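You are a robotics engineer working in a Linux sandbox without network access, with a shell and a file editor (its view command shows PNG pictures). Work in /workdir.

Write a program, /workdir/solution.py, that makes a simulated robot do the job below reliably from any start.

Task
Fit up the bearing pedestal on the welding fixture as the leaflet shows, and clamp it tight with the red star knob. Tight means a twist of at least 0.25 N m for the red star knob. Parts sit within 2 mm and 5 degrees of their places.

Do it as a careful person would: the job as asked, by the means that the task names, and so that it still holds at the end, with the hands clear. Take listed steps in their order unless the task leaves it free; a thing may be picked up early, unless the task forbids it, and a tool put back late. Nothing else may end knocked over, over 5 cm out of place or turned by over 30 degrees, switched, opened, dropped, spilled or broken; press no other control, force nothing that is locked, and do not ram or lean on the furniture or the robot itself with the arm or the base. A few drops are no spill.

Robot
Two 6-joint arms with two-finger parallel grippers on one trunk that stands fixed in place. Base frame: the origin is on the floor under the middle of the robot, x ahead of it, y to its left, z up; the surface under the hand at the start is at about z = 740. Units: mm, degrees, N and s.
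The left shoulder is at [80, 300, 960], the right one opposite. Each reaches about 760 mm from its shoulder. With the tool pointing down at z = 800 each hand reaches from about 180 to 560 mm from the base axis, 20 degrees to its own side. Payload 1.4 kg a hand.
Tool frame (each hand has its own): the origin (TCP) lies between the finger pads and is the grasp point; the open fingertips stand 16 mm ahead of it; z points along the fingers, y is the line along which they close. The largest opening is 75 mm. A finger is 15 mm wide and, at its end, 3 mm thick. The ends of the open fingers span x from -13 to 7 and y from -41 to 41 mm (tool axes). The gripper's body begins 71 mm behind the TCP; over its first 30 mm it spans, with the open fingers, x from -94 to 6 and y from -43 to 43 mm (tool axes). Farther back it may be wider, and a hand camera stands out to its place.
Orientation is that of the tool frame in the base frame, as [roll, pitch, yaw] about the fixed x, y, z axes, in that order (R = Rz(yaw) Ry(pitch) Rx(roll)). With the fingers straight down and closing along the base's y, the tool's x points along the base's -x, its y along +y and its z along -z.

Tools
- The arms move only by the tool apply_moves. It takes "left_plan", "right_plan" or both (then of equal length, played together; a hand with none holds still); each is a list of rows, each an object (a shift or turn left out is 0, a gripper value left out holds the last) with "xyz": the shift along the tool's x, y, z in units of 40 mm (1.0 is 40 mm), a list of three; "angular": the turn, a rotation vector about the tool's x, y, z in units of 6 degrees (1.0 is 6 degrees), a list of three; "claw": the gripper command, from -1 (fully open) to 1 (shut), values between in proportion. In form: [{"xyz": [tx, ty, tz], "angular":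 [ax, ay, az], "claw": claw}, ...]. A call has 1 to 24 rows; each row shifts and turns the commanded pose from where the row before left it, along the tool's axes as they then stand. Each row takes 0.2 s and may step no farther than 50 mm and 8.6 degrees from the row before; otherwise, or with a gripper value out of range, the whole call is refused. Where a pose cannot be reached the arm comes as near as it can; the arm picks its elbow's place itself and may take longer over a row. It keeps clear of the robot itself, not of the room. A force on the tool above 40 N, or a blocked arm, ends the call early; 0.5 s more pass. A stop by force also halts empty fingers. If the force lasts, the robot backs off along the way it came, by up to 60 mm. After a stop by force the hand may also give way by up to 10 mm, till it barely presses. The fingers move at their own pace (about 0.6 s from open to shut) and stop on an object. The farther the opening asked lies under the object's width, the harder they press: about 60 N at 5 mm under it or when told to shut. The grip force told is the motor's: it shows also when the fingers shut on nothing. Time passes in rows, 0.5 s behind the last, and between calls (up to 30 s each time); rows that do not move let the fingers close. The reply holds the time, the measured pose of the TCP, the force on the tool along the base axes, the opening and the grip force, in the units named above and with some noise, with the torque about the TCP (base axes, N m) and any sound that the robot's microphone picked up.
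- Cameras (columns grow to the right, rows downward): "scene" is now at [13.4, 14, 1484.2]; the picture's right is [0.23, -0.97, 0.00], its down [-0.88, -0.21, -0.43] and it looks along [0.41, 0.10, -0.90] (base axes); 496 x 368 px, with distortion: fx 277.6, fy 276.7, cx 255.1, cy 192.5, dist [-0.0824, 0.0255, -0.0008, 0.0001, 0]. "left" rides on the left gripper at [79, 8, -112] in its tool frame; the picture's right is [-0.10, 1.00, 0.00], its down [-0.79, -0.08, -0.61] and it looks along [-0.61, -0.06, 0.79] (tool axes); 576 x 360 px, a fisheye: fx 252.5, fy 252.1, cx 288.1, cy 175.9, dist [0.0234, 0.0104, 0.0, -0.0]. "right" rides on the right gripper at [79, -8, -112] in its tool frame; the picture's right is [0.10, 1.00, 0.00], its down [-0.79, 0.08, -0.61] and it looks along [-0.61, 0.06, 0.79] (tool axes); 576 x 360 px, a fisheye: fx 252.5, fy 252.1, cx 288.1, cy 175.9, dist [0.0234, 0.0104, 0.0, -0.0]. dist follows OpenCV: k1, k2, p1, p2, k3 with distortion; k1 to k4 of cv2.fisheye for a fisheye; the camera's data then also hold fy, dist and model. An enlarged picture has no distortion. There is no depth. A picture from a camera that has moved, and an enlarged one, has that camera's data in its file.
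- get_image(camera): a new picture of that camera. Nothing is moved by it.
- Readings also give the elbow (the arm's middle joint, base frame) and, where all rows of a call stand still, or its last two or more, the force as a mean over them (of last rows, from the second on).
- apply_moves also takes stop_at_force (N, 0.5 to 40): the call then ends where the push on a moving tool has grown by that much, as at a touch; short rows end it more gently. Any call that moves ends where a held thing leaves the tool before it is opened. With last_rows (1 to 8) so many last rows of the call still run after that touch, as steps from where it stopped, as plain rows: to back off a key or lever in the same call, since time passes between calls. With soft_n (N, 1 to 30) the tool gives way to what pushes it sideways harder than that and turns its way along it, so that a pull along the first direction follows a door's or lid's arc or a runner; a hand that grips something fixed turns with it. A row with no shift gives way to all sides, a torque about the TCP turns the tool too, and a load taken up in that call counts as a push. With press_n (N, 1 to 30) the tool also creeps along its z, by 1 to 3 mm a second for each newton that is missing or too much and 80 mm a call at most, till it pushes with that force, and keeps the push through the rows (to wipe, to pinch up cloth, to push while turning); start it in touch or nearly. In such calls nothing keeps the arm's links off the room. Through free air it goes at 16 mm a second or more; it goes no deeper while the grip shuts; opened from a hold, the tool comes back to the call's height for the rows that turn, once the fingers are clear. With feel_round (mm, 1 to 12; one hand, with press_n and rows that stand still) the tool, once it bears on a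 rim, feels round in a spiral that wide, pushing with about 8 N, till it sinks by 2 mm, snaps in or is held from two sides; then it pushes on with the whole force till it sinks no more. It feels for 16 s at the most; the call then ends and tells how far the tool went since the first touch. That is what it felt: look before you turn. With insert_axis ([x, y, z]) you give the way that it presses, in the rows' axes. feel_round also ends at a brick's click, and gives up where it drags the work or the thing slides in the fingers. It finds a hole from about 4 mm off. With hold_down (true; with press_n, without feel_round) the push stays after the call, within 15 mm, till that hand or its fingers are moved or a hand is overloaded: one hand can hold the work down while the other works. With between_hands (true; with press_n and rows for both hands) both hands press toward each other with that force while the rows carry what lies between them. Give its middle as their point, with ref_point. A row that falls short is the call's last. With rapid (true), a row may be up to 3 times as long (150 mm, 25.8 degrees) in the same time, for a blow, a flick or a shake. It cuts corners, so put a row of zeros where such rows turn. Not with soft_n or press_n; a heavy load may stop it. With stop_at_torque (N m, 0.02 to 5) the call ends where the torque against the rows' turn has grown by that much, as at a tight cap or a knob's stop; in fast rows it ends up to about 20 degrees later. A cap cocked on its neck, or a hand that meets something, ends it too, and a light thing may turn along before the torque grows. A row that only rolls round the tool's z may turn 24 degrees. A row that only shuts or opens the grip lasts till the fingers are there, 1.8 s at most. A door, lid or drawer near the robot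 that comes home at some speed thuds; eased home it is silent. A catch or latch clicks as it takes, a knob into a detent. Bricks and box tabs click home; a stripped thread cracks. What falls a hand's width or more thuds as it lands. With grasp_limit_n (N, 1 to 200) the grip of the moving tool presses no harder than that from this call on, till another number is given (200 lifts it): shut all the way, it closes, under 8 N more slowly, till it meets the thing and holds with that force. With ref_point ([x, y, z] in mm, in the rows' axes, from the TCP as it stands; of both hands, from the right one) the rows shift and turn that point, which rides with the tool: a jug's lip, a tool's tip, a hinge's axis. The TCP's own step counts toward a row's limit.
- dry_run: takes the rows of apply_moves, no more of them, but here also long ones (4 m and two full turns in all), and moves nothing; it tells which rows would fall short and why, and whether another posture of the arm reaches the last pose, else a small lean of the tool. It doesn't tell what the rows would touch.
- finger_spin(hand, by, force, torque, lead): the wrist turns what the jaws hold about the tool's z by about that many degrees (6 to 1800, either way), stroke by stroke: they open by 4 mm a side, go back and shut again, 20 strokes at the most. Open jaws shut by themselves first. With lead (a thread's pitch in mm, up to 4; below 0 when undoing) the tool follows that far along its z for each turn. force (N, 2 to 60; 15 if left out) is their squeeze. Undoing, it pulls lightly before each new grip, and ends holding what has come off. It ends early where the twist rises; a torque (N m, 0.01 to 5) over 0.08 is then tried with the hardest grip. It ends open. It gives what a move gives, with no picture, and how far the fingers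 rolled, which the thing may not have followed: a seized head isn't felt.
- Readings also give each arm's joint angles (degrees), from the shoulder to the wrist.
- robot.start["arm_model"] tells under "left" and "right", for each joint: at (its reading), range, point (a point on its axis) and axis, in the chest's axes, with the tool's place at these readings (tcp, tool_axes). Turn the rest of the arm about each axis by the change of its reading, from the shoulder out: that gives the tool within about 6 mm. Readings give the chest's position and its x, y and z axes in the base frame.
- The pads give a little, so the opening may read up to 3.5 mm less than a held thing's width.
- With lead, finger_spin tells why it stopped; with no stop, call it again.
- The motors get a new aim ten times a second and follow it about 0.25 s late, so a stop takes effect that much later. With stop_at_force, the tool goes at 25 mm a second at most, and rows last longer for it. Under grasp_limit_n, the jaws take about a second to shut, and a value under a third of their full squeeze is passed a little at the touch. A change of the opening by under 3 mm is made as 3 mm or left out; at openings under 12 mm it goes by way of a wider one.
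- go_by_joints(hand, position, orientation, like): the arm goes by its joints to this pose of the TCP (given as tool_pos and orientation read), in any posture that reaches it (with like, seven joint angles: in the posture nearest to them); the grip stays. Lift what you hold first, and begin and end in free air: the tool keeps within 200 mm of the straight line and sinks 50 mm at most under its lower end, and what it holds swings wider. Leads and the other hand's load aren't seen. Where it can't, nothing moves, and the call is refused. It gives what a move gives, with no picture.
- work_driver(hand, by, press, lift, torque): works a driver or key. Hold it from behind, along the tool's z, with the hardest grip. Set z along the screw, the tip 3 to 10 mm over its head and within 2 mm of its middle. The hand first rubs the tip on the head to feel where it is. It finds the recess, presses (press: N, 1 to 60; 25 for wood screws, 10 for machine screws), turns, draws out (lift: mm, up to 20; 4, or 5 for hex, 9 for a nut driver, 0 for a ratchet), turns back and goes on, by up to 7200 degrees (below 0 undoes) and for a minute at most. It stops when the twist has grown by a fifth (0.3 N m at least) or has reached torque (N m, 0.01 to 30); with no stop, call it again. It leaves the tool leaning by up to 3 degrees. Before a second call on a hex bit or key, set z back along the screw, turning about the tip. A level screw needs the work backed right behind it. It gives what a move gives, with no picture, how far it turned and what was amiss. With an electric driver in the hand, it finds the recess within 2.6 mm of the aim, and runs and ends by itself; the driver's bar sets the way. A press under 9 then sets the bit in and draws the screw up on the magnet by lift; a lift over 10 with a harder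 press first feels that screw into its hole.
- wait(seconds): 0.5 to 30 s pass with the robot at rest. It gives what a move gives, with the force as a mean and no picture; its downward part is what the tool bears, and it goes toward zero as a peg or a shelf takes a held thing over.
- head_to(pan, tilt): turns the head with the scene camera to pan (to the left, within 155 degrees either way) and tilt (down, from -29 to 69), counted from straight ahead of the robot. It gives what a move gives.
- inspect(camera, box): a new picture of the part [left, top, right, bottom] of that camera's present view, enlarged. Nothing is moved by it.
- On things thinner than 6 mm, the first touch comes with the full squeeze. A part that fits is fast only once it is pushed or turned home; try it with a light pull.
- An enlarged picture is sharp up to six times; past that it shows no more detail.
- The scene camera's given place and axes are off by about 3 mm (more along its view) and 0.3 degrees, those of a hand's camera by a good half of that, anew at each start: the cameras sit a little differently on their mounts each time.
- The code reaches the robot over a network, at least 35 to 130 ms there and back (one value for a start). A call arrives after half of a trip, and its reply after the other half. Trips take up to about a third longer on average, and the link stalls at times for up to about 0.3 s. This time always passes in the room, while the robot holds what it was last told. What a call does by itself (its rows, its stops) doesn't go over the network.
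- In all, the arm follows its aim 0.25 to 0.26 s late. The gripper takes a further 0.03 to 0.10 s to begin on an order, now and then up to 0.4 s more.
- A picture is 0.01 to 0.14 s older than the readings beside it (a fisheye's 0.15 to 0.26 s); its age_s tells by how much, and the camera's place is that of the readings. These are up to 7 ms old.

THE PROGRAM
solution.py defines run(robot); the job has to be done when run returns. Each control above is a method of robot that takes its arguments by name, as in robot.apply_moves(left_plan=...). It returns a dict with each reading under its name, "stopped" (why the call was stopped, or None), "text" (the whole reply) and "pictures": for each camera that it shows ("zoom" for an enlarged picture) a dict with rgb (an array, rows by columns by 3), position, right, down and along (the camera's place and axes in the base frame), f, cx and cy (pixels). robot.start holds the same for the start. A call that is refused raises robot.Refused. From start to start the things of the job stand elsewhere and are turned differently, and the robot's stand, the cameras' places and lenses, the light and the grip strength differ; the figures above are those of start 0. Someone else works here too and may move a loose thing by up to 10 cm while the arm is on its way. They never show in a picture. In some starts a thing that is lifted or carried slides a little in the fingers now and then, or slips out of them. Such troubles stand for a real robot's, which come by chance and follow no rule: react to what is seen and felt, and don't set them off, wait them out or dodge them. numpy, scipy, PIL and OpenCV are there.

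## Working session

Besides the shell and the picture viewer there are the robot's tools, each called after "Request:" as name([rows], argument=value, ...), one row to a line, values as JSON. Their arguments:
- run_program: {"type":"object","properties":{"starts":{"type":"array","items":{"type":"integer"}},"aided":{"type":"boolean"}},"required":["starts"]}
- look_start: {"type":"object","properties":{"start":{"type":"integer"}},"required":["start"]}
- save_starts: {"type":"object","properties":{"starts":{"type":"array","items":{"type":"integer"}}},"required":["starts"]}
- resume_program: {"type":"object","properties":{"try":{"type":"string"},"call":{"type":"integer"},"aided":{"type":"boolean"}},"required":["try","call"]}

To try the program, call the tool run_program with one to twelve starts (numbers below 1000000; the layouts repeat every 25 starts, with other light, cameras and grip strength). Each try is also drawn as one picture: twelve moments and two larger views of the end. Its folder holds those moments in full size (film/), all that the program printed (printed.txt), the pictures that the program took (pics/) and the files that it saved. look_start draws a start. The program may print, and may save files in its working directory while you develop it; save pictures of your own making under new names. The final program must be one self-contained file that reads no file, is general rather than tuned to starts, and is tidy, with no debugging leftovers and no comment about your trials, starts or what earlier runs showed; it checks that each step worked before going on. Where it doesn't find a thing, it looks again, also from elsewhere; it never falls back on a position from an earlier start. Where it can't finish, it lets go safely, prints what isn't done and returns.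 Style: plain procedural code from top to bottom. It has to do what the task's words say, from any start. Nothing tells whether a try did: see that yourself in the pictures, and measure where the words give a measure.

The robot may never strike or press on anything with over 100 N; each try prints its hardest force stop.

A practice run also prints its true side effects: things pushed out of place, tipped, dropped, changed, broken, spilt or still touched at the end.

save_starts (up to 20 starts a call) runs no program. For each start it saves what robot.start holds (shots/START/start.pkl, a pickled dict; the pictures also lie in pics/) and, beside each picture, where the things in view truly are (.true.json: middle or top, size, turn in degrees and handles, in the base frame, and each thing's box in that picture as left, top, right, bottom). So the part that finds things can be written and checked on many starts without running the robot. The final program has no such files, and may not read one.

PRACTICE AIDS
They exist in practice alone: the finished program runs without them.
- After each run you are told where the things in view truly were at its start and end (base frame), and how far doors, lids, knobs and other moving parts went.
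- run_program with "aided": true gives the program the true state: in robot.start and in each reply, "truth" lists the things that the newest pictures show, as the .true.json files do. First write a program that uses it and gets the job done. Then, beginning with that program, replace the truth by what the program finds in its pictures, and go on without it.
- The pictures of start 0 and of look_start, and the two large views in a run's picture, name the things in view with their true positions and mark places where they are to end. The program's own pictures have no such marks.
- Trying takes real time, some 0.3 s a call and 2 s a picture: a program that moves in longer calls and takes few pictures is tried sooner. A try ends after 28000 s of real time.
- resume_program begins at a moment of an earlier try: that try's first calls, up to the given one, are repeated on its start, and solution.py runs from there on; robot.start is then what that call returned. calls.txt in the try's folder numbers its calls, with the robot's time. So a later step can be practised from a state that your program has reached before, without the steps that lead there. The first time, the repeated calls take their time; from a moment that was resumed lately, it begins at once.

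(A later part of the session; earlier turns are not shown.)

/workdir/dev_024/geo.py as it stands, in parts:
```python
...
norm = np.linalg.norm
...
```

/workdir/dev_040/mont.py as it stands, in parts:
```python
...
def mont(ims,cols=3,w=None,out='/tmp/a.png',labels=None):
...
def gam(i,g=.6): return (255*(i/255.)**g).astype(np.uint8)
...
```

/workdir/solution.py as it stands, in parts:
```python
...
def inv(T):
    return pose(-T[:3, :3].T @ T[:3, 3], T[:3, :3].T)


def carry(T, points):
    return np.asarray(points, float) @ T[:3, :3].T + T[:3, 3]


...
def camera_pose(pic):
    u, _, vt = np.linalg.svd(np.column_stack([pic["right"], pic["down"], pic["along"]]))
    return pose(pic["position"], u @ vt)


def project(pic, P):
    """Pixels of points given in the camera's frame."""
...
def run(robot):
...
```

Request:
run_program(starts=[120,121,122,123,124,125,126,127,128,129])

```text
start 120: the program ran to its end; ended at 2147 s after 1267 calls; force stops 0; side effects: none; picture: runs/041_start120/film.png
truly, at the start (base frame, mm): locating pin middle [218.0, -424.0, 762.0], turned 35.0 degrees; locating pin middle [402.0, -446.0, 762.0], turned 165.0 degrees; foot plate middle [435.0, 180.0, 763.0], turned -58.0 degrees; top plate middle [516.0, 231.0, 763.0], turned -58.0 degrees; side plate middle [512.0, -297.0, 774.0], turned -85.0 degrees; cross web middle [421.0, -305.0, 769.0], turned -85.0 degrees; side plate middle [558.0, -293.0, 774.0], turned -85.0 degrees; cross web middle [466.0, -301.0, 769.0], turned -85.0 degrees; turned boss middle [329.0, 322.0, 751.0], turned 116.0 degrees; copper clamp pad middle [287.0, 33.0, 745.0], turned 48.0 degrees; red star knob middle [261.0, -171.0, 753.0], turned -142.0 degrees; new tip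 middle [380.0, 390.0, 767.0], turned -90.0 degrees; tip holder middle [380.0, 390.0, 747.0], turned -90.0 degrees; plate rest middle [475.0, 206.0, 750.0], turned -58.0 degrees; rusty flat bar middle [207.0, -791.0, 826.0], turned -93.0 degrees; scrap tray middle [540.0, 400.0, 754.0], turned -90.0 degrees
truly, at the end (base frame, mm): locating pin middle [470.0, -10.0, 781.0], turned -93.0 degrees; foot plate middle [469.0, -60.0, 789.0], turned -90.0 degrees; top plate middle [469.0, -60.0, 843.0], turned -90.0 degrees; side plate middle [451.0, -60.0, 816.0], turned -90.0 degrees; cross web middle [469.0, -86.0, 816.0], turned 0.0 degrees; side plate middle [487.0, -60.0, 816.0], turned -90.0 degrees; cross web middle [469.0, -33.0, 816.0], turned 0.0 degrees; turned boss middle [469.0, -60.0, 851.0], turned -10.0 degrees; copper clamp pad middle [470.0, -61.0, 867.0], turned -2.0 degrees; red star knob middle [470.0, -60.0, 885.0], turned 76.0 degrees; rusty flat bar middle [65.0, -792.0, 826.0], turned -88.0 degrees; rusty flat bar middle [137.0, -789.0, 826.0], turned -88.0 degrees; rusty flat bar middle [-7.0, -791.0, 826.0], turned -86.0 degrees; rusty flat bar middle [207.0, -791.0, 826.0], turned -93.0 degrees; gas nozzle middle [380.0, 540.0, 856.0], turned -90.0 degrees; dull steel handle middle [127.0, -1052.0, 870.0], turned -73.0 degrees
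Trying again: the right arm was stopped on its way.
The second pin has slipped out of the fingers.
Trying again: the second side plate no longer stands right.
Trying again: the boss is not where it was.
Trying again: the right hand met something.
The knob has slipped out of the fingers.
Trying again: the fingers did not get round the knob.
The pedestal is fitted up and clamped.

start 121: the program ran to its end; ended at 1494 s after 908 calls; force stops 0; side effects: none; picture: runs/041_start121/film.png
truly, at the start (base frame, mm): locating pin middle [364.0, -192.0, 753.0], turned 13.0 degrees; locating pin middle [295.0, -381.0, 762.0], turned 165.0 degrees; foot plate middle [542.0, 110.0, 763.0], turned -89.0 degrees; top plate middle [638.0, 112.0, 763.0], turned -89.0 degrees; side plate middle [567.0, -374.0, 774.0], turned -78.0 degrees; cross web middle [477.0, -394.0, 769.0], turned -78.0 degrees; side plate middle [612.0, -364.0, 774.0], turned -78.0 degrees; cross web middle [522.0, -384.0, 769.0], turned -78.0 degrees; turned boss middle [462.0, 251.0, 751.0], turned -1.0 degrees; copper clamp pad middle [384.0, -72.0, 745.0], turned 132.0 degrees; red star knob middle [378.0, 201.0, 753.0], turned -141.0 degrees; new tip middle [430.0, 340.0, 767.0], turned -90.0 degrees; tip holder middle [430.0, 340.0, 747.0], turned -90.0 degrees; burnt tip middle [430.0, 490.0, 869.0], turned -90.0 degrees; gas nozzle middle [430.0, 490.0, 856.0], turned -90.0 degrees; scrap tray middle [590.0, 350.0, 754.0], turned -90.0 degrees
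truly, at the end (base frame, mm): locating pin middle [520.0, -60.0, 781.0], turned -173.0 degrees; foot plate middle [520.0, -110.0, 789.0], turned -90.0 degrees; top plate middle [520.0, -110.0, 843.0], turned -90.0 degrees; side plate middle [502.0, -110.0, 816.0], turned -89.0 degrees; cross web middle [520.0, -137.0, 816.0], turned 1.0 degrees; side plate middle [538.0, -110.0, 816.0], turned -89.0 degrees; cross web middle [520.0, -83.0, 816.0], turned 0.0 degrees; turned boss middle [520.0, -110.0, 851.0], turned -89.0 degrees; copper clamp pad middle [519.0, -110.0, 867.0], turned 161.0 degrees; red star knob middle [520.0, -110.0, 885.0], turned -177.0 degrees; rusty flat bar middle [115.0, -842.0, 826.0], turned -88.0 degrees; rusty flat bar middle [43.0, -841.0, 826.0], turned -86.0 degrees; rusty flat bar middle [187.0, -839.0, 826.0], turned -88.0 degrees; rusty flat bar middle [257.0, -841.0, 826.0], turned -93.0 degrees; gas nozzle middle [430.0, 490.0, 856.0], turned -90.0 degrees
The pedestal is fitted up and clamped.

start 122: the program ran to its end; ended at 1398 s after 852 calls; force stops 0; side effects: none; picture: runs/041_start122/film.png
truly, at the start (base frame, mm): locating pin middle [294.0, -269.0, 762.0], turned -61.0 degrees; locating pin middle [319.0, -108.0, 762.0], turned -115.0 degrees; foot plate middle [531.0, 131.0, 763.0], turned -113.0 degrees; top plate middle [619.0, 93.0, 763.0], turned -113.0 degrees; side plate middle [572.0, -346.0, 774.0], turned -89.0 degrees; cross web middle [480.0, -347.0, 769.0], turned -89.0 degrees; side plate middle [618.0, -345.0, 774.0], turned -89.0 degrees; cross web middle [526.0, -346.0, 769.0], turned -89.0 degrees; turned boss middle [310.0, 253.0, 751.0], turned 54.0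 degrees; copper clamp pad middle [416.0, 212.0, 745.0], turned -8.0 degrees; red star knob middle [401.0, -1.0, 753.0], turned 172.0 degrees; new tip middle [430.0, 340.0, 767.0], turned -90.0 degrees; tip holder middle [430.0, 340.0, 747.0], turned -90.0 degrees; pin holder middle [365.0, -355.0, 751.0], turned -90.0 degrees; burnt tip middle [430.0, 490.0, 869.0], turned -90.0 degrees; gas nozzle middle [430.0, 490.0, 856.0], turned -90.0 degrees
truly, at the end (base frame, mm): locating pin middle [520.0, -60.0, 781.0], turned -72.0 degrees; foot plate middle [521.0, -110.0, 789.0], turned -90.0 degrees; top plate middle [521.0, -110.0, 843.0], turned -90.0 degrees; side plate middle [503.0, -110.0, 816.0], turned -90.0 degrees; cross web middle [521.0, -137.0, 816.0], turned 0.0 degrees; side plate middle [539.0, -110.0, 816.0], turned -90.0 degrees; cross web middle [521.0, -83.0, 816.0], turned 0.0 degrees; turned boss middle [521.0, -110.0, 851.0], turned 4.0 degrees; copper clamp pad middle [521.0, -110.0, 867.0], turned -48.0 degrees; red star knob middle [520.0, -110.0, 885.0], turned -174.0 degrees; rusty flat bar middle [115.0, -842.0, 826.0], turned -88.0 degrees; rusty flat bar middle [43.0, -841.0, 826.0], turned -86.0 degrees; rusty flat bar middle [187.0, -839.0, 826.0], turned -88.0 degrees; rusty flat bar middle [257.0, -841.0, 826.0], turned -93.0 degrees; gas nozzle middle [430.0, 490.0, 856.0], turned -90.0 degrees
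The pedestal is fitted up and clamped.

start 123: the program ran to its end; ended at 1295 s after 807 calls; force stops 0; side effects: none; picture: runs/041_start123/film.png
truly, at the start (base frame, mm): locating pin middle [341.0, -112.0, 762.0], turned 132.0 degrees; locating pin middle [612.0, -371.0, 762.0], turned 144.0 degrees; foot plate middle [362.0, 163.0, 763.0], turned -98.0 degrees; top plate middle [457.0, 150.0, 763.0], turned -98.0 degrees; side plate middle [494.0, -274.0, 774.0], turned -98.0 degrees; cross web middle [403.0, -261.0, 769.0], turned -98.0 degrees; side plate middle [540.0, -280.0, 774.0], turned -98.0 degrees; cross web middle [449.0, -268.0, 769.0], turned -98.0 degrees; turned boss middle [309.0, 279.0, 751.0], turned -79.0 degrees; copper clamp pad middle [339.0, 18.0, 745.0], turned 109.0 degrees; red star knob middle [246.0, 120.0, 753.0], turned -20.0 degrees; new tip middle [380.0, 390.0, 767.0], turned -90.0 degrees; plate holder middle [472.0, -271.0, 749.0], turned -98.0 degrees; pin holder middle [315.0, -305.0, 751.0], turned -90.0 degrees; tip holder middle [380.0, 390.0, 747.0], turned -90.0 degrees; plate rest middle [409.0, 157.0, 750.0], turned -98.0 degrees
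truly, at the end (base frame, mm): locating pin middle [470.0, -10.0, 781.0], turned 124.0 degrees; foot plate middle [470.0, -60.0, 789.0], turned -90.0 degrees; top plate middle [470.0, -60.0, 843.0], turned -90.0 degrees; side plate middle [452.0, -60.0, 816.0], turned -90.0 degrees; cross web middle [470.0, -87.0, 816.0], turned 0.0 degrees; side plate middle [488.0, -60.0, 816.0], turned -90.0 degrees; cross web middle [470.0, -33.0, 816.0], turned 0.0 degrees; turned boss middle [469.0, -59.0, 851.0], turned -36.0 degrees; copper clamp pad middle [471.0, -60.0, 867.0], turned 89.0 degrees; red star knob middle [470.0, -60.0, 885.0], turned -163.0 degrees; rusty flat bar middle [65.0, -792.0, 826.0], turned -88.0 degrees; rusty flat bar middle [137.0, -789.0, 826.0], turned -88.0 degrees; rusty flat bar middle [-7.0, -791.0, 826.0], turned -86.0 degrees; rusty flat bar middle [207.0, -791.0, 826.0], turned -93.0 degrees; gas nozzle middle [380.0, 540.0, 856.0], turned -90.0 degrees; dull steel handle middle [198.0, -1040.0, 870.0], turned 168.0 degrees
The pedestal is fitted up and clamped.

start 124: the program ran to its end; ended at 1496 s after 942 calls; force stops 0; side effects: none; picture: runs/041_start124/film.png
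truly, at the start (base frame, mm): locating pin middle [587.0, -152.0, 762.0], turned 135.0 degrees; locating pin middle [294.0, -201.0, 762.0], turned 157.0 degrees; foot plate middle [386.0, 217.0, 763.0], turned -67.0 degrees; top plate middle [474.0, 255.0, 763.0], turned -67.0 degrees; side plate middle [492.0, -287.0, 774.0], turned -60.0 degrees; cross web middle [412.0, -334.0, 769.0], turned -60.0 degrees; side plate middle [531.0, -264.0, 774.0], turned -60.0 degrees; cross web middle [452.0, -310.0, 769.0], turned -60.0 degrees; turned boss middle [269.0, 180.0, 751.0], turned -13.0 degrees; copper clamp pad middle [537.0, 91.0, 745.0], turned 113.0 degrees; red star knob middle [297.0, 44.0, 753.0], turned -125.0 degrees; new tip middle [380.0, 390.0, 767.0], turned -90.0 degrees; plate holder middle [472.0, -299.0, 749.0], turned -60.0 degrees; plate rest middle [430.0, 236.0, 750.0], turned -67.0 degrees; pin holder middle [315.0, -305.0, 751.0], turned -90.0 degrees; tip holder middle [380.0, 390.0, 747.0], turned -90.0 degrees
truly, at the end (base frame, mm): locating pin middle [470.0, -10.0, 781.0], turned 136.0 degrees; foot plate middle [470.0, -60.0, 789.0], turned -90.0 degrees; top plate middle [470.0, -60.0, 843.0], turned -90.0 degrees; side plate middle [452.0, -60.0, 816.0], turned -90.0 degrees; cross web middle [470.0, -87.0, 816.0], turned 0.0 degrees; side plate middle [488.0, -60.0, 816.0], turned -90.0 degrees; cross web middle [470.0, -33.0, 816.0], turned 0.0 degrees; turned boss middle [470.0, -60.0, 851.0], turned -64.0 degrees; copper clamp pad middle [470.0, -60.0, 867.0], turned 153.0 degrees; red star knob middle [470.0, -60.0, 885.0], turned -177.0 degrees; rusty flat bar middle [65.0, -792.0, 826.0], turned -88.0 degrees;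 rusty flat bar middle [137.0, -789.0, 826.0], turned -88.0 degrees; rusty flat bar middle [-7.0, -791.0, 826.0], turned -86.0 degrees; rusty flat bar middle [207.0, -791.0, 826.0], turned -93.0 degrees; gas nozzle middle [380.0, 540.0, 856.0], turned -90.0 degrees; dull steel handle middle [127.0, -1052.0, 870.0], turned -73.0 degrees
The pedestal is fitted up and clamped.

start 125: the program ran to its end; ended at 1393 s after 817 calls; force stops 0; side effects: none; picture: runs/041_start125/film.png
truly, at the start (base frame, mm): locating pin middle [285.0, 225.0, 762.0], turned -144.0 degrees; locating pin middle [634.0, -228.0, 762.0], turned 142.0 degrees; foot plate middle [440.0, 299.0, 763.0], turned -116.0 degrees; top plate middle [526.0, 257.0, 763.0], turned -116.0 degrees; side plate middle [489.0, -224.0, 774.0], turned -86.0 degrees; cross web middle [397.0, -230.0, 769.0], turned -86.0 degrees; side plate middle [535.0, -221.0, 774.0], turned -86.0 degrees; cross web middle [443.0, -227.0, 769.0], turned -86.0 degrees; turned boss middle [304.0, 439.0, 751.0], turned -27.0 degrees; copper clamp pad middle [323.0, 367.0, 745.0], turned 9.0 degrees; red star knob middle [323.0, -31.0, 753.0], turned -131.0 degrees; plate rest middle [483.0, 278.0, 750.0], turned -116.0 degrees; plate holder middle [466.0, -225.0, 749.0], turned -86.0 degrees; pin holder middle [315.0, -205.0, 751.0], turned -90.0 degrees; new tip middle [380.0, 490.0, 767.0], turned -90.0 degrees; tip holder middle [380.0, 490.0, 747.0], turned -90.0 degrees
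truly, at the end (base frame, mm): locating pin middle [470.0, 90.0, 781.0], turned 73.0 degrees; foot plate middle [470.0, 41.0, 789.0], turned 90.0 degrees; top plate middle [471.0, 41.0, 843.0], turned 90.0 degrees; side plate middle [452.0, 41.0, 816.0], turned -90.0 degrees; cross web middle [470.0, 14.0, 816.0], turned -1.0 degrees; side plate middle [488.0, 41.0, 816.0], turned -90.0 degrees; cross web middle [471.0, 68.0, 816.0], turned -1.0 degrees; turned boss middle [471.0, 40.0, 851.0], turned -158.0 degrees; copper clamp pad middle [470.0, 40.0, 867.0], turned -111.0 degrees; red star knob middle [470.0, 40.0, 885.0], turned -104.0 degrees; rusty flat bar middle [65.0, -692.0, 826.0], turned -88.0 degrees; rusty flat bar middle [137.0, -689.0, 826.0], turned -88.0 degrees; rusty flat bar middle [-7.0, -691.0, 826.0], turned -86.0 degrees; rusty flat bar middle [207.0, -691.0, 826.0], turned -93.0 degrees; gas nozzle middle [380.0, 640.0, 856.0], turned -90.0 degrees; dull steel handle middle [127.0, -952.0, 870.0], turned -73.0 degrees
Trying again: the first pin is not where it was.
The pedestal is fitted up and clamped.

start 126: the program ran to its end; ended at 1404 s after 844 calls; force stops 0; side effects: none; picture: runs/041_start126/film.png
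truly, at the start (base frame, mm): locating pin middle [237.0, -295.0, 762.0], turned 57.0 degrees; locating pin middle [566.0, -109.0, 762.0], turned 118.0 degrees; foot plate middle [373.0, 215.0, 763.0], turned -66.0 degrees; top plate middle [461.0, 253.0, 763.0], turned -66.0 degrees; side plate middle [556.0, -285.0, 774.0], turned -85.0 degrees; cross web middle [464.0, -293.0, 769.0], turned -85.0 degrees; side plate middle [602.0, -281.0, 774.0], turned -85.0 degrees; cross web middle [510.0, -289.0, 769.0], turned -85.0 degrees; turned boss middle [255.0, 280.0, 751.0], turned -19.0 degrees; copper clamp pad middle [574.0, 132.0, 745.0], turned 94.0 degrees; red star knob middle [351.0, -51.0, 753.0], turned -177.0 degrees; plate rest middle [417.0, 234.0, 750.0], turned -66.0 degrees; pin holder middle [315.0, -255.0, 751.0], turned -90.0 degrees; new tip middle [380.0, 440.0, 767.0], turned -90.0 degrees; plate holder middle [533.0, -287.0, 749.0], turned -85.0 degrees; tip holder middle [380.0, 440.0, 747.0], turned -90.0 degrees
truly, at the end (base frame, mm): locating pin middle [470.0, 40.0, 781.0], turned -172.0 degrees; foot plate middle [470.0, -10.0, 789.0], turned -90.0 degrees; top plate middle [470.0, -9.0, 843.0], turned -90.0 degrees; side plate middle [452.0, -10.0, 816.0], turned -90.0 degrees; cross web middle [470.0, -37.0, 816.0], turned 0.0 degrees; side plate middle [488.0, -10.0, 816.0], turned -90.0 degrees; cross web middle [470.0, 17.0, 816.0], turned 0.0 degrees; turned boss middle [470.0, -9.0, 851.0], turned -141.0 degrees; copper clamp pad middle [470.0, -11.0, 867.0], turned 55.0 degrees; red star knob middle [470.0, -10.0, 885.0], turned 176.0 degrees; rusty flat bar middle [65.0, -742.0, 826.0], turned -88.0 degrees; rusty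 flat bar middle [137.0, -739.0, 826.0], turned -88.0 degrees; rusty flat bar middle [-7.0, -741.0, 826.0], turned -86.0 degrees; rusty flat bar middle [207.0, -741.0, 826.0], turned -93.0 degrees; gas nozzle middle [380.0, 590.0, 856.0], turned -90.0 degrees; dull steel handle middle [127.0, -1002.0, 870.0], turned -73.0 degrees
Trying again: the left hand met something.
The boss has slipped out of the fingers.
The pedestal is fitted up and clamped.

start 127: the program ran to its end; ended at 1633 s after 987 calls; force stops 0; side effects: none; picture: runs/041_start127/film.png
truly, at the start (base frame, mm): locating pin middle [348.0, -413.0, 762.0], turned 132.0 degrees; locating pin middle [337.0, -106.0, 762.0], turned 115.0 degrees; foot plate middle [453.0, 272.0, 763.0], turned -70.0 degrees; top plate middle [544.0, 305.0, 763.0], turned -70.0 degrees; side plate middle [544.0, -271.0, 774.0], turned -96.0 degrees; cross web middle [452.0, -261.0, 769.0], turned -96.0 degrees; side plate middle [590.0, -276.0, 774.0], turned -96.0 degrees; cross web middle [498.0, -266.0, 769.0], turned -96.0 degrees; turned boss middle [308.0, 248.0, 751.0], turned -155.0 degrees; copper clamp pad middle [622.0, 113.0, 745.0], turned 56.0 degrees; red star knob middle [627.0, -83.0, 753.0], turned 52.0 degrees; pin holder middle [365.0, -255.0, 751.0], turned -90.0 degrees; plate rest middle [499.0, 288.0, 750.0], turned -70.0 degrees; plate holder middle [521.0, -268.0, 749.0], turned -96.0 degrees; new tip middle [430.0, 440.0, 767.0], turned -90.0 degrees; tip holder middle [430.0, 440.0, 747.0], turned -90.0 degrees
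truly, at the end (base frame, mm): locating pin middle [520.0, 40.0, 781.0], turned 95.0 degrees; foot plate middle [520.0, -10.0, 789.0], turned -90.0 degrees; top plate middle [520.0, -9.0, 843.0], turned -90.0 degrees; side plate middle [502.0, -10.0, 816.0], turned -90.0 degrees; cross web middle [520.0, -37.0, 816.0], turned 1.0 degrees; side plate middle [538.0, -10.0, 816.0], turned -90.0 degrees; cross web middle [520.0, 17.0, 816.0], turned 0.0 degrees; turned boss middle [520.0, -9.0, 851.0], turned 115.0 degrees; copper clamp pad middle [520.0, -11.0, 867.0], turned 16.0 degrees; red star knob middle [520.0, -10.0, 885.0], turned 15.0 degrees; rusty flat bar middle [115.0, -742.0, 826.0], turned -88.0 degrees; rusty flat bar middle [43.0, -741.0, 826.0], turned -86.0 degrees; rusty flat bar middle [187.0, -739.0, 826.0], turned -88.0 degrees; rusty flat bar middle [257.0, -741.0, 826.0], turned -93.0 degrees; gas nozzle middle [430.0, 590.0, 856.0], turned -90.0 degrees; dull steel handle middle [177.0, -1002.0, 870.0], turned -73.0 degrees
The pedestal is fitted up and clamped.

start 128: the program ran to its end; ended at 1345 s after 800 calls; force stops 0; side effects: none; picture: runs/041_start128/film.png
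truly, at the start (base frame, mm): locating pin middle [394.0, -405.0, 762.0], turned 170.0 degrees; locating pin middle [272.0, -118.0, 762.0], turned 60.0 degrees; foot plate middle [367.0, 245.0, 763.0], turned -64.0 degrees; top plate middle [453.0, 287.0, 763.0], turned -64.0 degrees; side plate middle [539.0, -280.0, 774.0], turned -120.0 degrees; cross web middle [460.0, -234.0, 769.0], turned -120.0 degrees; side plate middle [579.0, -303.0, 774.0], turned -120.0 degrees; cross web middle [500.0, -257.0, 769.0], turned -120.0 degrees; turned boss middle [564.0, 217.0, 751.0], turned -54.0 degrees; copper clamp pad middle [306.0, 63.0, 745.0], turned 129.0 degrees; red star knob middle [292.0, -13.0, 753.0], turned 155.0 degrees; plate rest middle [410.0, 266.0, 750.0], turned -64.0 degrees; pin holder middle [315.0, -255.0, 751.0], turned -90.0 degrees; plate holder middle [520.0, -269.0, 749.0], turned -120.0 degrees; new tip middle [380.0, 440.0, 767.0], turned -90.0 degrees; tip holder middle [380.0, 440.0, 747.0], turned -90.0 degrees
truly, at the end (base frame, mm): locating pin middle [470.0, 40.0, 781.0], turned 60.0 degrees; foot plate middle [470.0, -9.0, 789.0], turned -90.0 degrees; top plate middle [471.0, -9.0, 843.0], turned -90.0 degrees; side plate middle [452.0, -10.0, 816.0], turned -90.0 degrees; cross web middle [471.0, -37.0, 816.0], turned 0.0 degrees; side plate middle [488.0, -9.0, 816.0], turned -90.0 degrees; cross web middle [471.0, 17.0, 816.0], turned 0.0 degrees; turned boss middle [470.0, -9.0, 851.0], turned -84.0 degrees; copper clamp pad middle [469.0, -10.0, 867.0], turned 111.0 degrees; red star knob middle [470.0, -10.0, 885.0], turned 90.0 degrees; rusty flat bar middle [65.0, -742.0, 826.0], turned -88.0 degrees; rusty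 flat bar middle [137.0, -739.0, 826.0], turned -88.0 degrees; rusty flat bar middle [-7.0, -741.0, 826.0], turned -86.0 degrees; rusty flat bar middle [207.0, -741.0, 826.0], turned -93.0 degrees; gas nozzle middle [380.0, 590.0, 856.0], turned -90.0 degrees; dull steel handle middle [127.0, -1002.0, 870.0], turned -73.0 degrees
The pedestal is fitted up and clamped.

start 129: the program ran to its end; ended at 1318 s after 798 calls; force stops 0; side effects: none; picture: runs/041_start129/film.png
truly, at the start (base frame, mm): locating pin middle [364.0, -178.0, 762.0], turned 43.0 degrees; locating pin middle [567.0, -224.0, 762.0], turned 8.0 degrees; foot plate middle [420.0, 220.0, 763.0], turned -72.0 degrees; top plate middle [512.0, 249.0, 763.0], turned -72.0 degrees; side plate middle [511.0, -352.0, 774.0], turned -110.0 degrees; cross web middle [425.0, -320.0, 769.0], turned -110.0 degrees; side plate middle [555.0, -368.0, 774.0], turned -110.0 degrees; cross web middle [468.0, -336.0, 769.0], turned -110.0 degrees; turned boss middle [588.0, 93.0, 751.0], turned -40.0 degrees; copper clamp pad middle [568.0, 8.0, 745.0], turned -159.0 degrees; red star knob middle [255.0, 175.0, 753.0], turned -66.0 degrees; new tip middle [380.0, 390.0, 767.0], turned -90.0 degrees; pin holder middle [315.0, -305.0, 751.0], turned -90.0 degrees; tip holder middle [380.0, 390.0, 747.0], turned -90.0 degrees; plate rest middle [466.0, 234.0, 750.0], turned -72.0 degrees; plate holder middle [490.0, -344.0, 749.0], turned -110.0 degrees
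truly, at the end (base frame, mm): locating pin middle [470.0, -10.0, 781.0], turned 78.0 degrees; foot plate middle [470.0, -60.0, 789.0], turned -90.0 degrees; top plate middle [470.0, -61.0, 843.0], turned -90.0 degrees; side plate middle [452.0, -61.0, 816.0], turned -90.0 degrees; cross web middle [470.0, -88.0, 816.0], turned 0.0 degrees; side plate middle [488.0, -61.0, 816.0], turned -90.0 degrees; cross web middle [470.0, -34.0, 816.0], turned 0.0 degrees; turned boss middle [470.0, -61.0, 851.0], turned -58.0 degrees; copper clamp pad middle [471.0, -60.0, 867.0], turned 31.0 degrees; red star knob middle [470.0, -60.0, 885.0], turned -171.0 degrees; rusty flat bar middle [65.0, -792.0, 826.0], turned -88.0 degrees; rusty flat bar middle [137.0, -789.0, 826.0], turned -88.0 degrees; rusty flat bar middle [-7.0, -791.0, 826.0], turned -86.0 degrees; rusty flat bar middle [207.0, -791.0, 826.0], turned -93.0 degrees; gas nozzle middle [380.0, 540.0, 856.0], turned -90.0 degrees; new tip middle [380.0, 390.0, 767.0], turned -90.0 degrees
The pedestal is fitted up and clamped.
```

View /workdir/runs/041_start120/film.png

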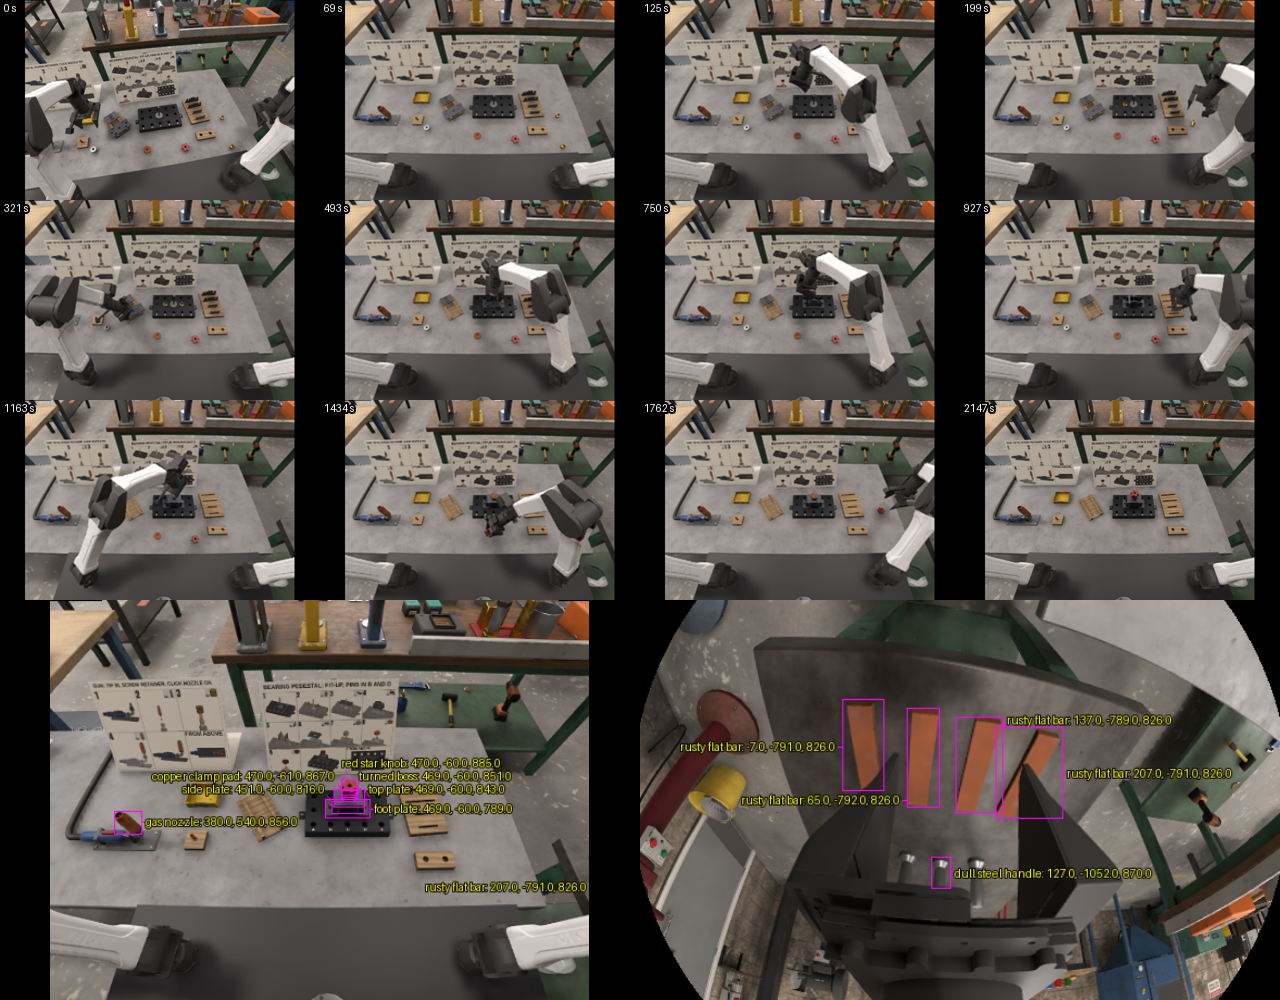

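View /workdir/runs/041_start126/film.png

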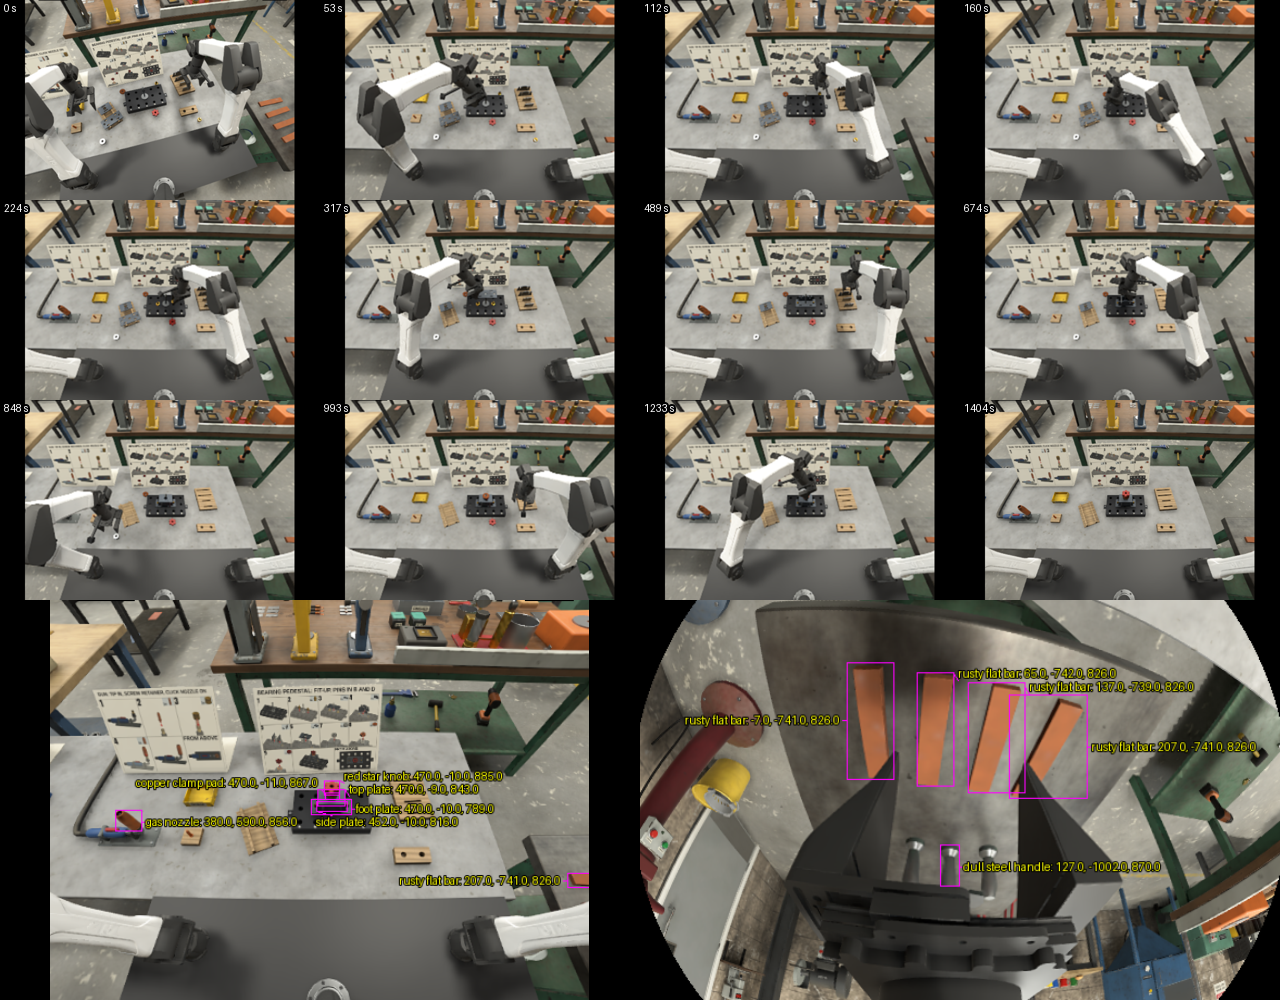

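```bash
cd /workdir && ls runs/041_start120 runs/041_start120/film && ls runs/041_start120/pics | tail -5 && tail -32 runs/041_start120/calls.txt | cut -c1-260; cat dev/vm.py; cat dev/meas.py | head -50
```

```text
runs/041_start120:
calls.txt
film
film.png
pics
printed.txt
solution.py

runs/041_start120/film:
00_0s.png
01_69s.png
02_125s.png
03_199s.png
04_321s.png
05_493s.png
06_750s.png
07_927s.png
08_1163s.png
09_1434s.png
10_1762s.png
11_2147s.png
991_zoom.png
997_right.json
997_right.png
998_zoom.json
998_zoom.png
1236 2082.4 s get_image
1237 2082.5 s inspect
1238 2088.2 s apply_moves
1239 2089.5 s apply_moves
1240 2090.9 s apply_moves
1241 2095.8 s apply_moves
1242 2097.2 s apply_moves
1243 2098.5 s apply_moves
1244 2103.9 s apply_moves
1245 2105.3 s apply_moves
1246 2110.2 s apply_moves
1247 2111.6 s apply_moves
1248 2112.9 s apply_moves
1249 2113.0 s get_image
1250 2113.2 s inspect
1251 2118.8 s apply_moves
1252 2120.2 s apply_moves
1253 2121.5 s apply_moves
1254 2123.3 s apply_moves
1255 2124.8 s apply_moves
1256 2126.4 s apply_moves
1257 2127.9 s apply_moves
1258 2129.5 s apply_moves
1259 2131.1 s apply_moves
1260 2132.6 s apply_moves
1261 2134.2 s apply_moves
1262 2135.5 s apply_moves
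1263 2138.9 s apply_moves
1264 2138.9 s get_image
1265 2139.0 s inspect
1266 2144.7 s apply_moves
1267 2147.4 s apply_moves
import sys,glob,cv2
sys.path.insert(0,'/workdir/dev')
from mont import mont
# usage: vm.py RUN:calls [RUN:calls ...] cols width
ims=[];labels=[]
for spec in sys.argv[1:-2]:
    d,calls=spec.split(':'); d=d.replace('_','_start') if 'start' not in d else d
    fs=sorted(glob.glob(f'/workdir/runs/{d}/v*.jpg'))
    for w in calls.split(','):
        f=min(fs,key=lambda f:abs(int(f.split('/v')[-1][:-4])-int(w))); ims.append(cv2.imread(f)[:,:,::-1]); labels.append(d.split('start')[1]+':'+f[-8:-4])
mont(ims,min(len(ims),int(sys.argv[-2])),w=int(sys.argv[-1]),labels=labels)
import sys,pickle; sys.path.insert(0,'/workdir/dev')
exec(open('/workdir/dev/geo.py').read()); exec(open('/workdir/dev/edge.py').read())
from scipy.optimize import least_squares
from mont import mont,gam
from base import reading
np.set_printoptions(precision=2,suppress=True,linewidth=170)
def draw(pic,model,S,screens=(),scale=1,col=(0,255,0),im=None,sp=3):
    if im is None: im=cv2.resize(gam(pic['rgb'],.7),None,fx=scale,fy=scale,interpolation=cv2.INTER_CUBIC)
    p,_,_,_=visible_edges(pic,model,S,screens,spacing=sp)
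    for u in project(pic,carry(S,p)):
        x,y=np.round((u+.5)*scale-.5).astype(int); im[max(y,0):y+1,max(x,0):x+1]=col
    return im
def pnp(pic,S,P,uv):
    f=lambda x:(project(pic,carry(nudged(S,x),P))-uv).ravel()
    r=least_squares(f,np.zeros(6)); return nudged(S,r.x),np.abs(r.fun).max()
def shapefit(build,par,free,views,reaches=(12,8,5,3,3,2,2),prior=.05):
    # views: list of [pic,S]
    par=dict(par)
    for reach in reaches:
        model=build(par);obs=[]
        for pic,S in views:
            p,a,ids,t=visible_edges(pic,model,S,spacing=3)
            uv,n=across(pic,S,p,a);o,w=nearest_edges(pic,uv,n,reach)
            k=w>0;obs.append((ids[k],t[k],(uv+o[:,None]*n)[k],n[k],w[k]))
        x0=np.array([par[k] for k in free]);cache={}
        def f(x):
            key=tuple(x[:len(free)])
            if key not in cache: cache[key]=np.vstack([s['edges'] for s in build({**par,**dict(zip(free,x))})])
            e=cache[key];out=[prior*(x[:len(free)]-x0)]
            for j,((pic,S),(ids,t,m,n,w)) in enumerate(zip(views,obs)):
                P=e[ids,:3]+t[:,None]*(e[ids,3:6]-e[ids,:3])
                out.append(w*((project(pic,carry(nudged(S,x[len(free)+6*j:][:6]),P))-m)*n).sum(1))
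            return np.concatenate(out)
        r=least_squares(f,np.r_[x0,np.zeros(6*len(views))],loss='cauchy',f_scale=reach/5,max_nfev=8)
        par.update(zip(free,r.x))
        for j,v in enumerate(views): v[1]=nudged(v[1],r.x[len(free)+6*j:][:6])
    print({k:round(float(par[k]),2) for k in free},'med',np.median(np.abs(r.fun)))
    return par
import json
def loadpic(f):
    p=json.load(open(f+'.json'));p={k:(np.array(v) if isinstance(v,list) else v) for k,v in p.items()};p['rgb']=cv2.imread(f+'.png')[:,:,::-1].copy();return p
UPRIGHT=pose(R=turn((90,0,0)))
```

```bash
cd /workdir && cat > /tmp/endm.py <<'E'
import glob,cv2,sys,re
sys.path.insert(0,'/workdir/dev')
from mont import mont
ims=[];labels=[]
for s in range(120,130):
    fs=sorted(glob.glob(f'/workdir/runs/041_start{s}/pics/*_zoom.png'),key=lambda f:int(f.split('/')[-1].split('_')[0]))
    print(s,len(fs),fs[-1])
    hs=sorted([f for f in glob.glob(f'/workdir/runs/041_start{s}/pics/*.png') if 'left' in f or 'right' in f],key=lambda f:int(f.split('/')[-1].split('_')[0]))
    im=cv2.imread(hs[-1])[:,:,::-1]
    im=(255*(im/255.)**0.7).astype('uint8')
    ims.append(im[20:330,130:450].copy());labels.append(f'{s} '+hs[-1].split('/')[-1])
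mont(ims,4,w=400,labels=labels)
E
OMP_NUM_THREADS=1 python3 /tmp/endm.py; cat dev/mont.py; for s in 120 121 122 123 124 125 126 127 128 129; do cmp solution.py runs/041_start$s/solution.py && echo same $s; done
```

```text
120 194 /workdir/runs/041_start120/pics/1331_zoom.png
121 128 /workdir/runs/041_start121/pics/962_zoom.png
122 118 /workdir/runs/041_start122/pics/909_zoom.png
123 112 /workdir/runs/041_start123/pics/862_zoom.png
124 125 /workdir/runs/041_start124/pics/1000_zoom.png
125 113 /workdir/runs/041_start125/pics/868_zoom.png
126 118 /workdir/runs/041_start126/pics/899_zoom.png
127 133 /workdir/runs/041_start127/pics/1045_zoom.png
128 109 /workdir/runs/041_start128/pics/855_zoom.png
129 111 /workdir/runs/041_start129/pics/854_zoom.png
import sys,pickle,cv2,numpy as np
def mont(ims,cols=3,w=None,out='/tmp/a.png',labels=None):
    w=w or max(i.shape[1] for i in ims)
    ims=[cv2.resize(i,(w,int(round(i.shape[0]*w/i.shape[1]))),interpolation=cv2.INTER_AREA if w<i.shape[1] else cv2.INTER_CUBIC) for i in ims]
    h=max(i.shape[0] for i in ims)
    rows=-(-len(ims)//cols)
    M=np.zeros((rows*h,cols*w,3),np.uint8)
    for k,i in enumerate(ims):
        i=i.copy()
        cv2.putText(i,str(labels[k] if labels else k),(3,14),0,.45,(255,255,0),1)
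        M[k//cols*h:k//cols*h+i.shape[0],k%cols*w:k%cols*w+w]=i
    cv2.imwrite(out,M[:,:,::-1])
def gam(i,g=.6): return (255*(i/255.)**g).astype(np.uint8)
if __name__=='__main__':
    L=pickle.load(open(sys.argv[1],'rb'))
    idx=[int(a) for a in sys.argv[2].split(',')]
    mont([gam(L[i]['pic']['rgb'],.75) for i in idx],int(sys.argv[3]) if len(sys.argv)>3 else 3,out=sys.argv[4] if len(sys.argv)>4 else '/tmp/a.png',labels=idx)
same 120
same 121
same 122
same 123
same 124
same 125
same 126
same 127
same 128
same 129
```

View /tmp/a.png

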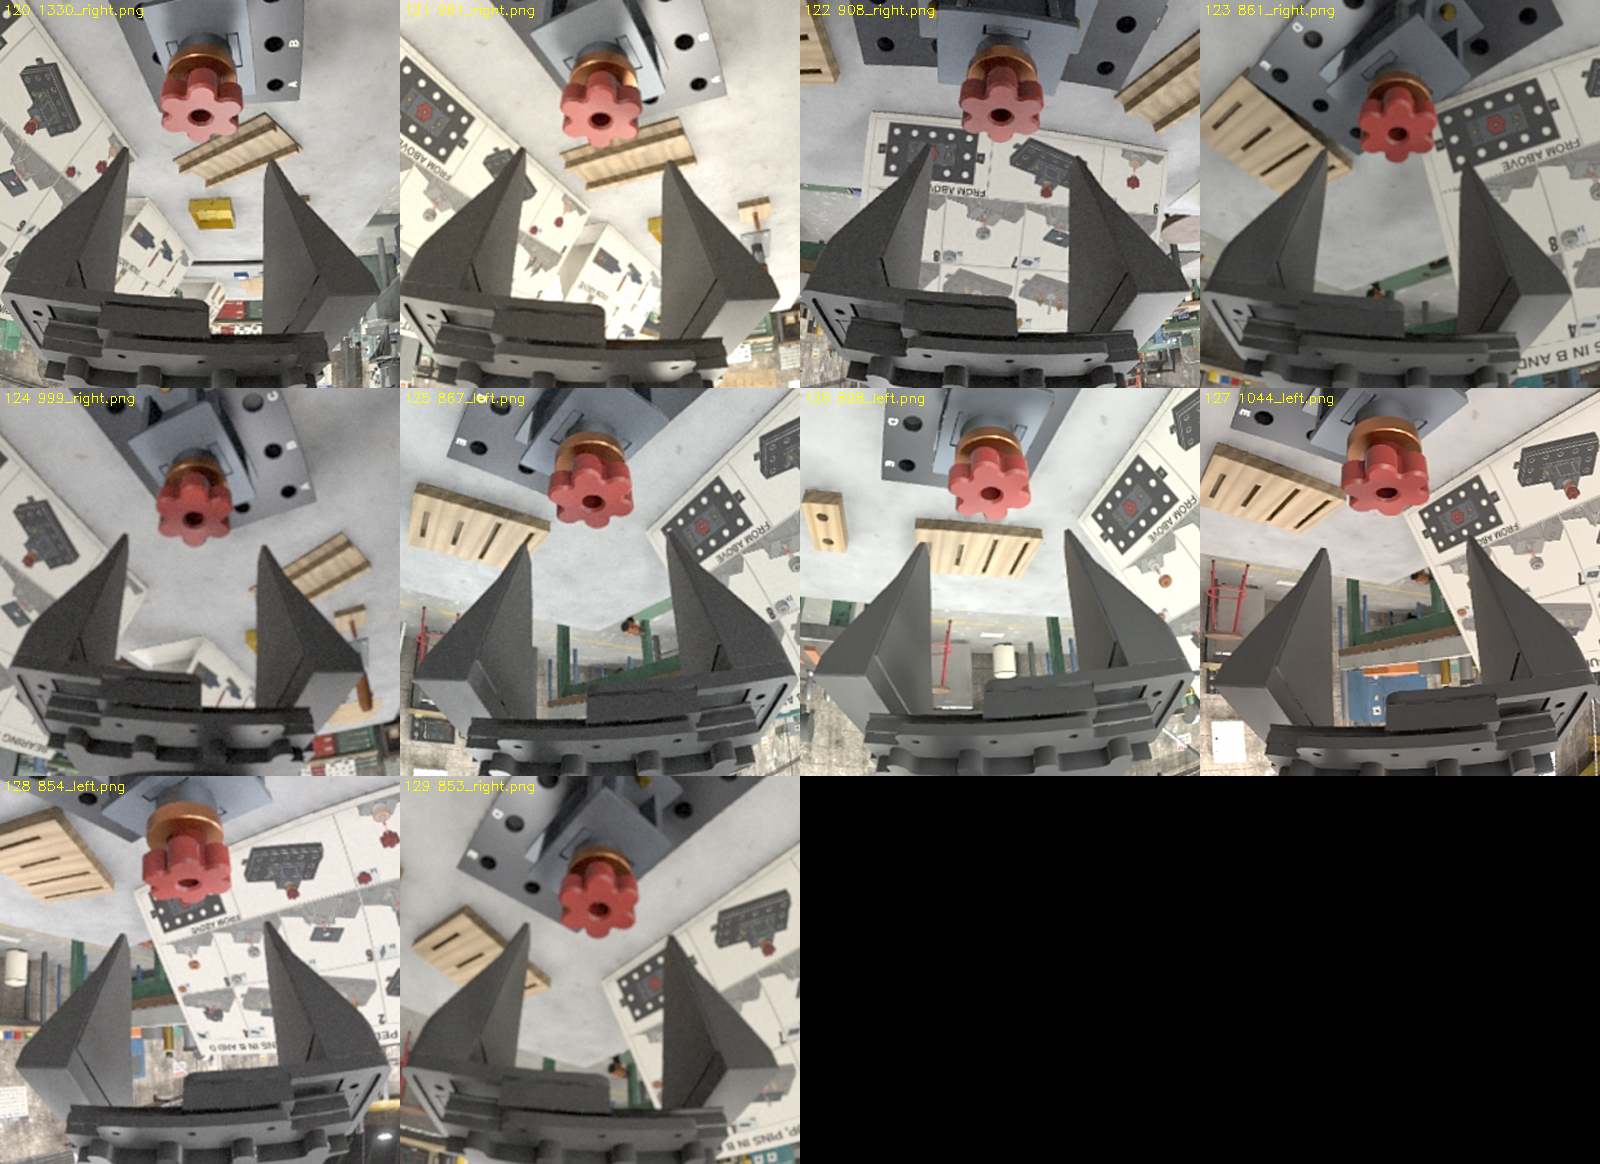

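```bash
cd /workdir && cat > /tmp/pins.py <<'E'
import glob,cv2,sys,json,numpy as np
sys.path.insert(0,'/workdir/dev')
from mont import mont,gam
exec(open('/workdir/solution.py').read().split('def run(robot)')[0])
FX={120:(470,-60),121:(520,-110),122:(520,-110),123:(470,-60),124:(470,-60),125:(470,40),126:(470,-10),127:(520,-10),128:(470,-10),129:(470,-60)}
ims=[];labels=[]
for s in range(120,130):
    fs=sorted(glob.glob(f'/workdir/runs/041_start{s}/pics/*_zoom.png'),key=lambda f:int(f.split('/')[-1].split('_')[0]))
    best=None
    for f in fs[12:]:
        im=cv2.imread(f)[:,:,::-1]
        L=np.log(cv2.blur(im,(5,5)).astype(np.float32)+4)
        rg,gb=L[...,0]-L[...,1],L[...,1]-L[...,2]
        m=((gb>0.6)&(rg>0.05)&(rg<0.42)&(L[...,1]>3.3)).astype(np.uint8)
        n,lab,st,c=cv2.connectedComponentsWithStats(m)
        big=[k for k in range(1,n) if st[k,4]>0.0012*m.size]
        p=json.load(open(f[:-4]+'.json'));p={k:(np.array(v) if isinstance(v,list) else v) for k,v in p.items()}
        eye=camera_pose(p)
        uv=project(p,carry(inv(eye),[(FX[s][0],FX[s][1]+d,800) for d in (-50,50)]))
        h,w=m.shape
        if len(big)>=2 and (uv>0).all() and (uv<(w,h)).all():
            far=max(np.linalg.norm(c[a]-c[b]) for a in big for b in big)
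            if abs(far/np.linalg.norm(uv[0]-uv[1])-1)<0.2: best=(f,im)
    print(s,best and best[0])
    if best: ims.append(gam(best[1],.65));labels.append(f'{s} '+best[0].split('/')[-1])
mont(ims,4,w=380,labels=labels)
E
OMP_NUM_THREADS=1 python3 /tmp/pins.py
```

```text
120 /workdir/runs/041_start120/pics/606_zoom.png
121 /workdir/runs/041_start121/pics/400_zoom.png
122 /workdir/runs/041_start122/pics/266_zoom.png
123 /workdir/runs/041_start123/pics/275_zoom.png
124 /workdir/runs/041_start124/pics/505_zoom.png
125 /workdir/runs/041_start125/pics/377_zoom.png
126 /workdir/runs/041_start126/pics/335_zoom.png
127 /workdir/runs/041_start127/pics/287_zoom.png
128 /workdir/runs/041_start128/pics/309_zoom.png
129 /workdir/runs/041_start129/pics/240_zoom.png
```

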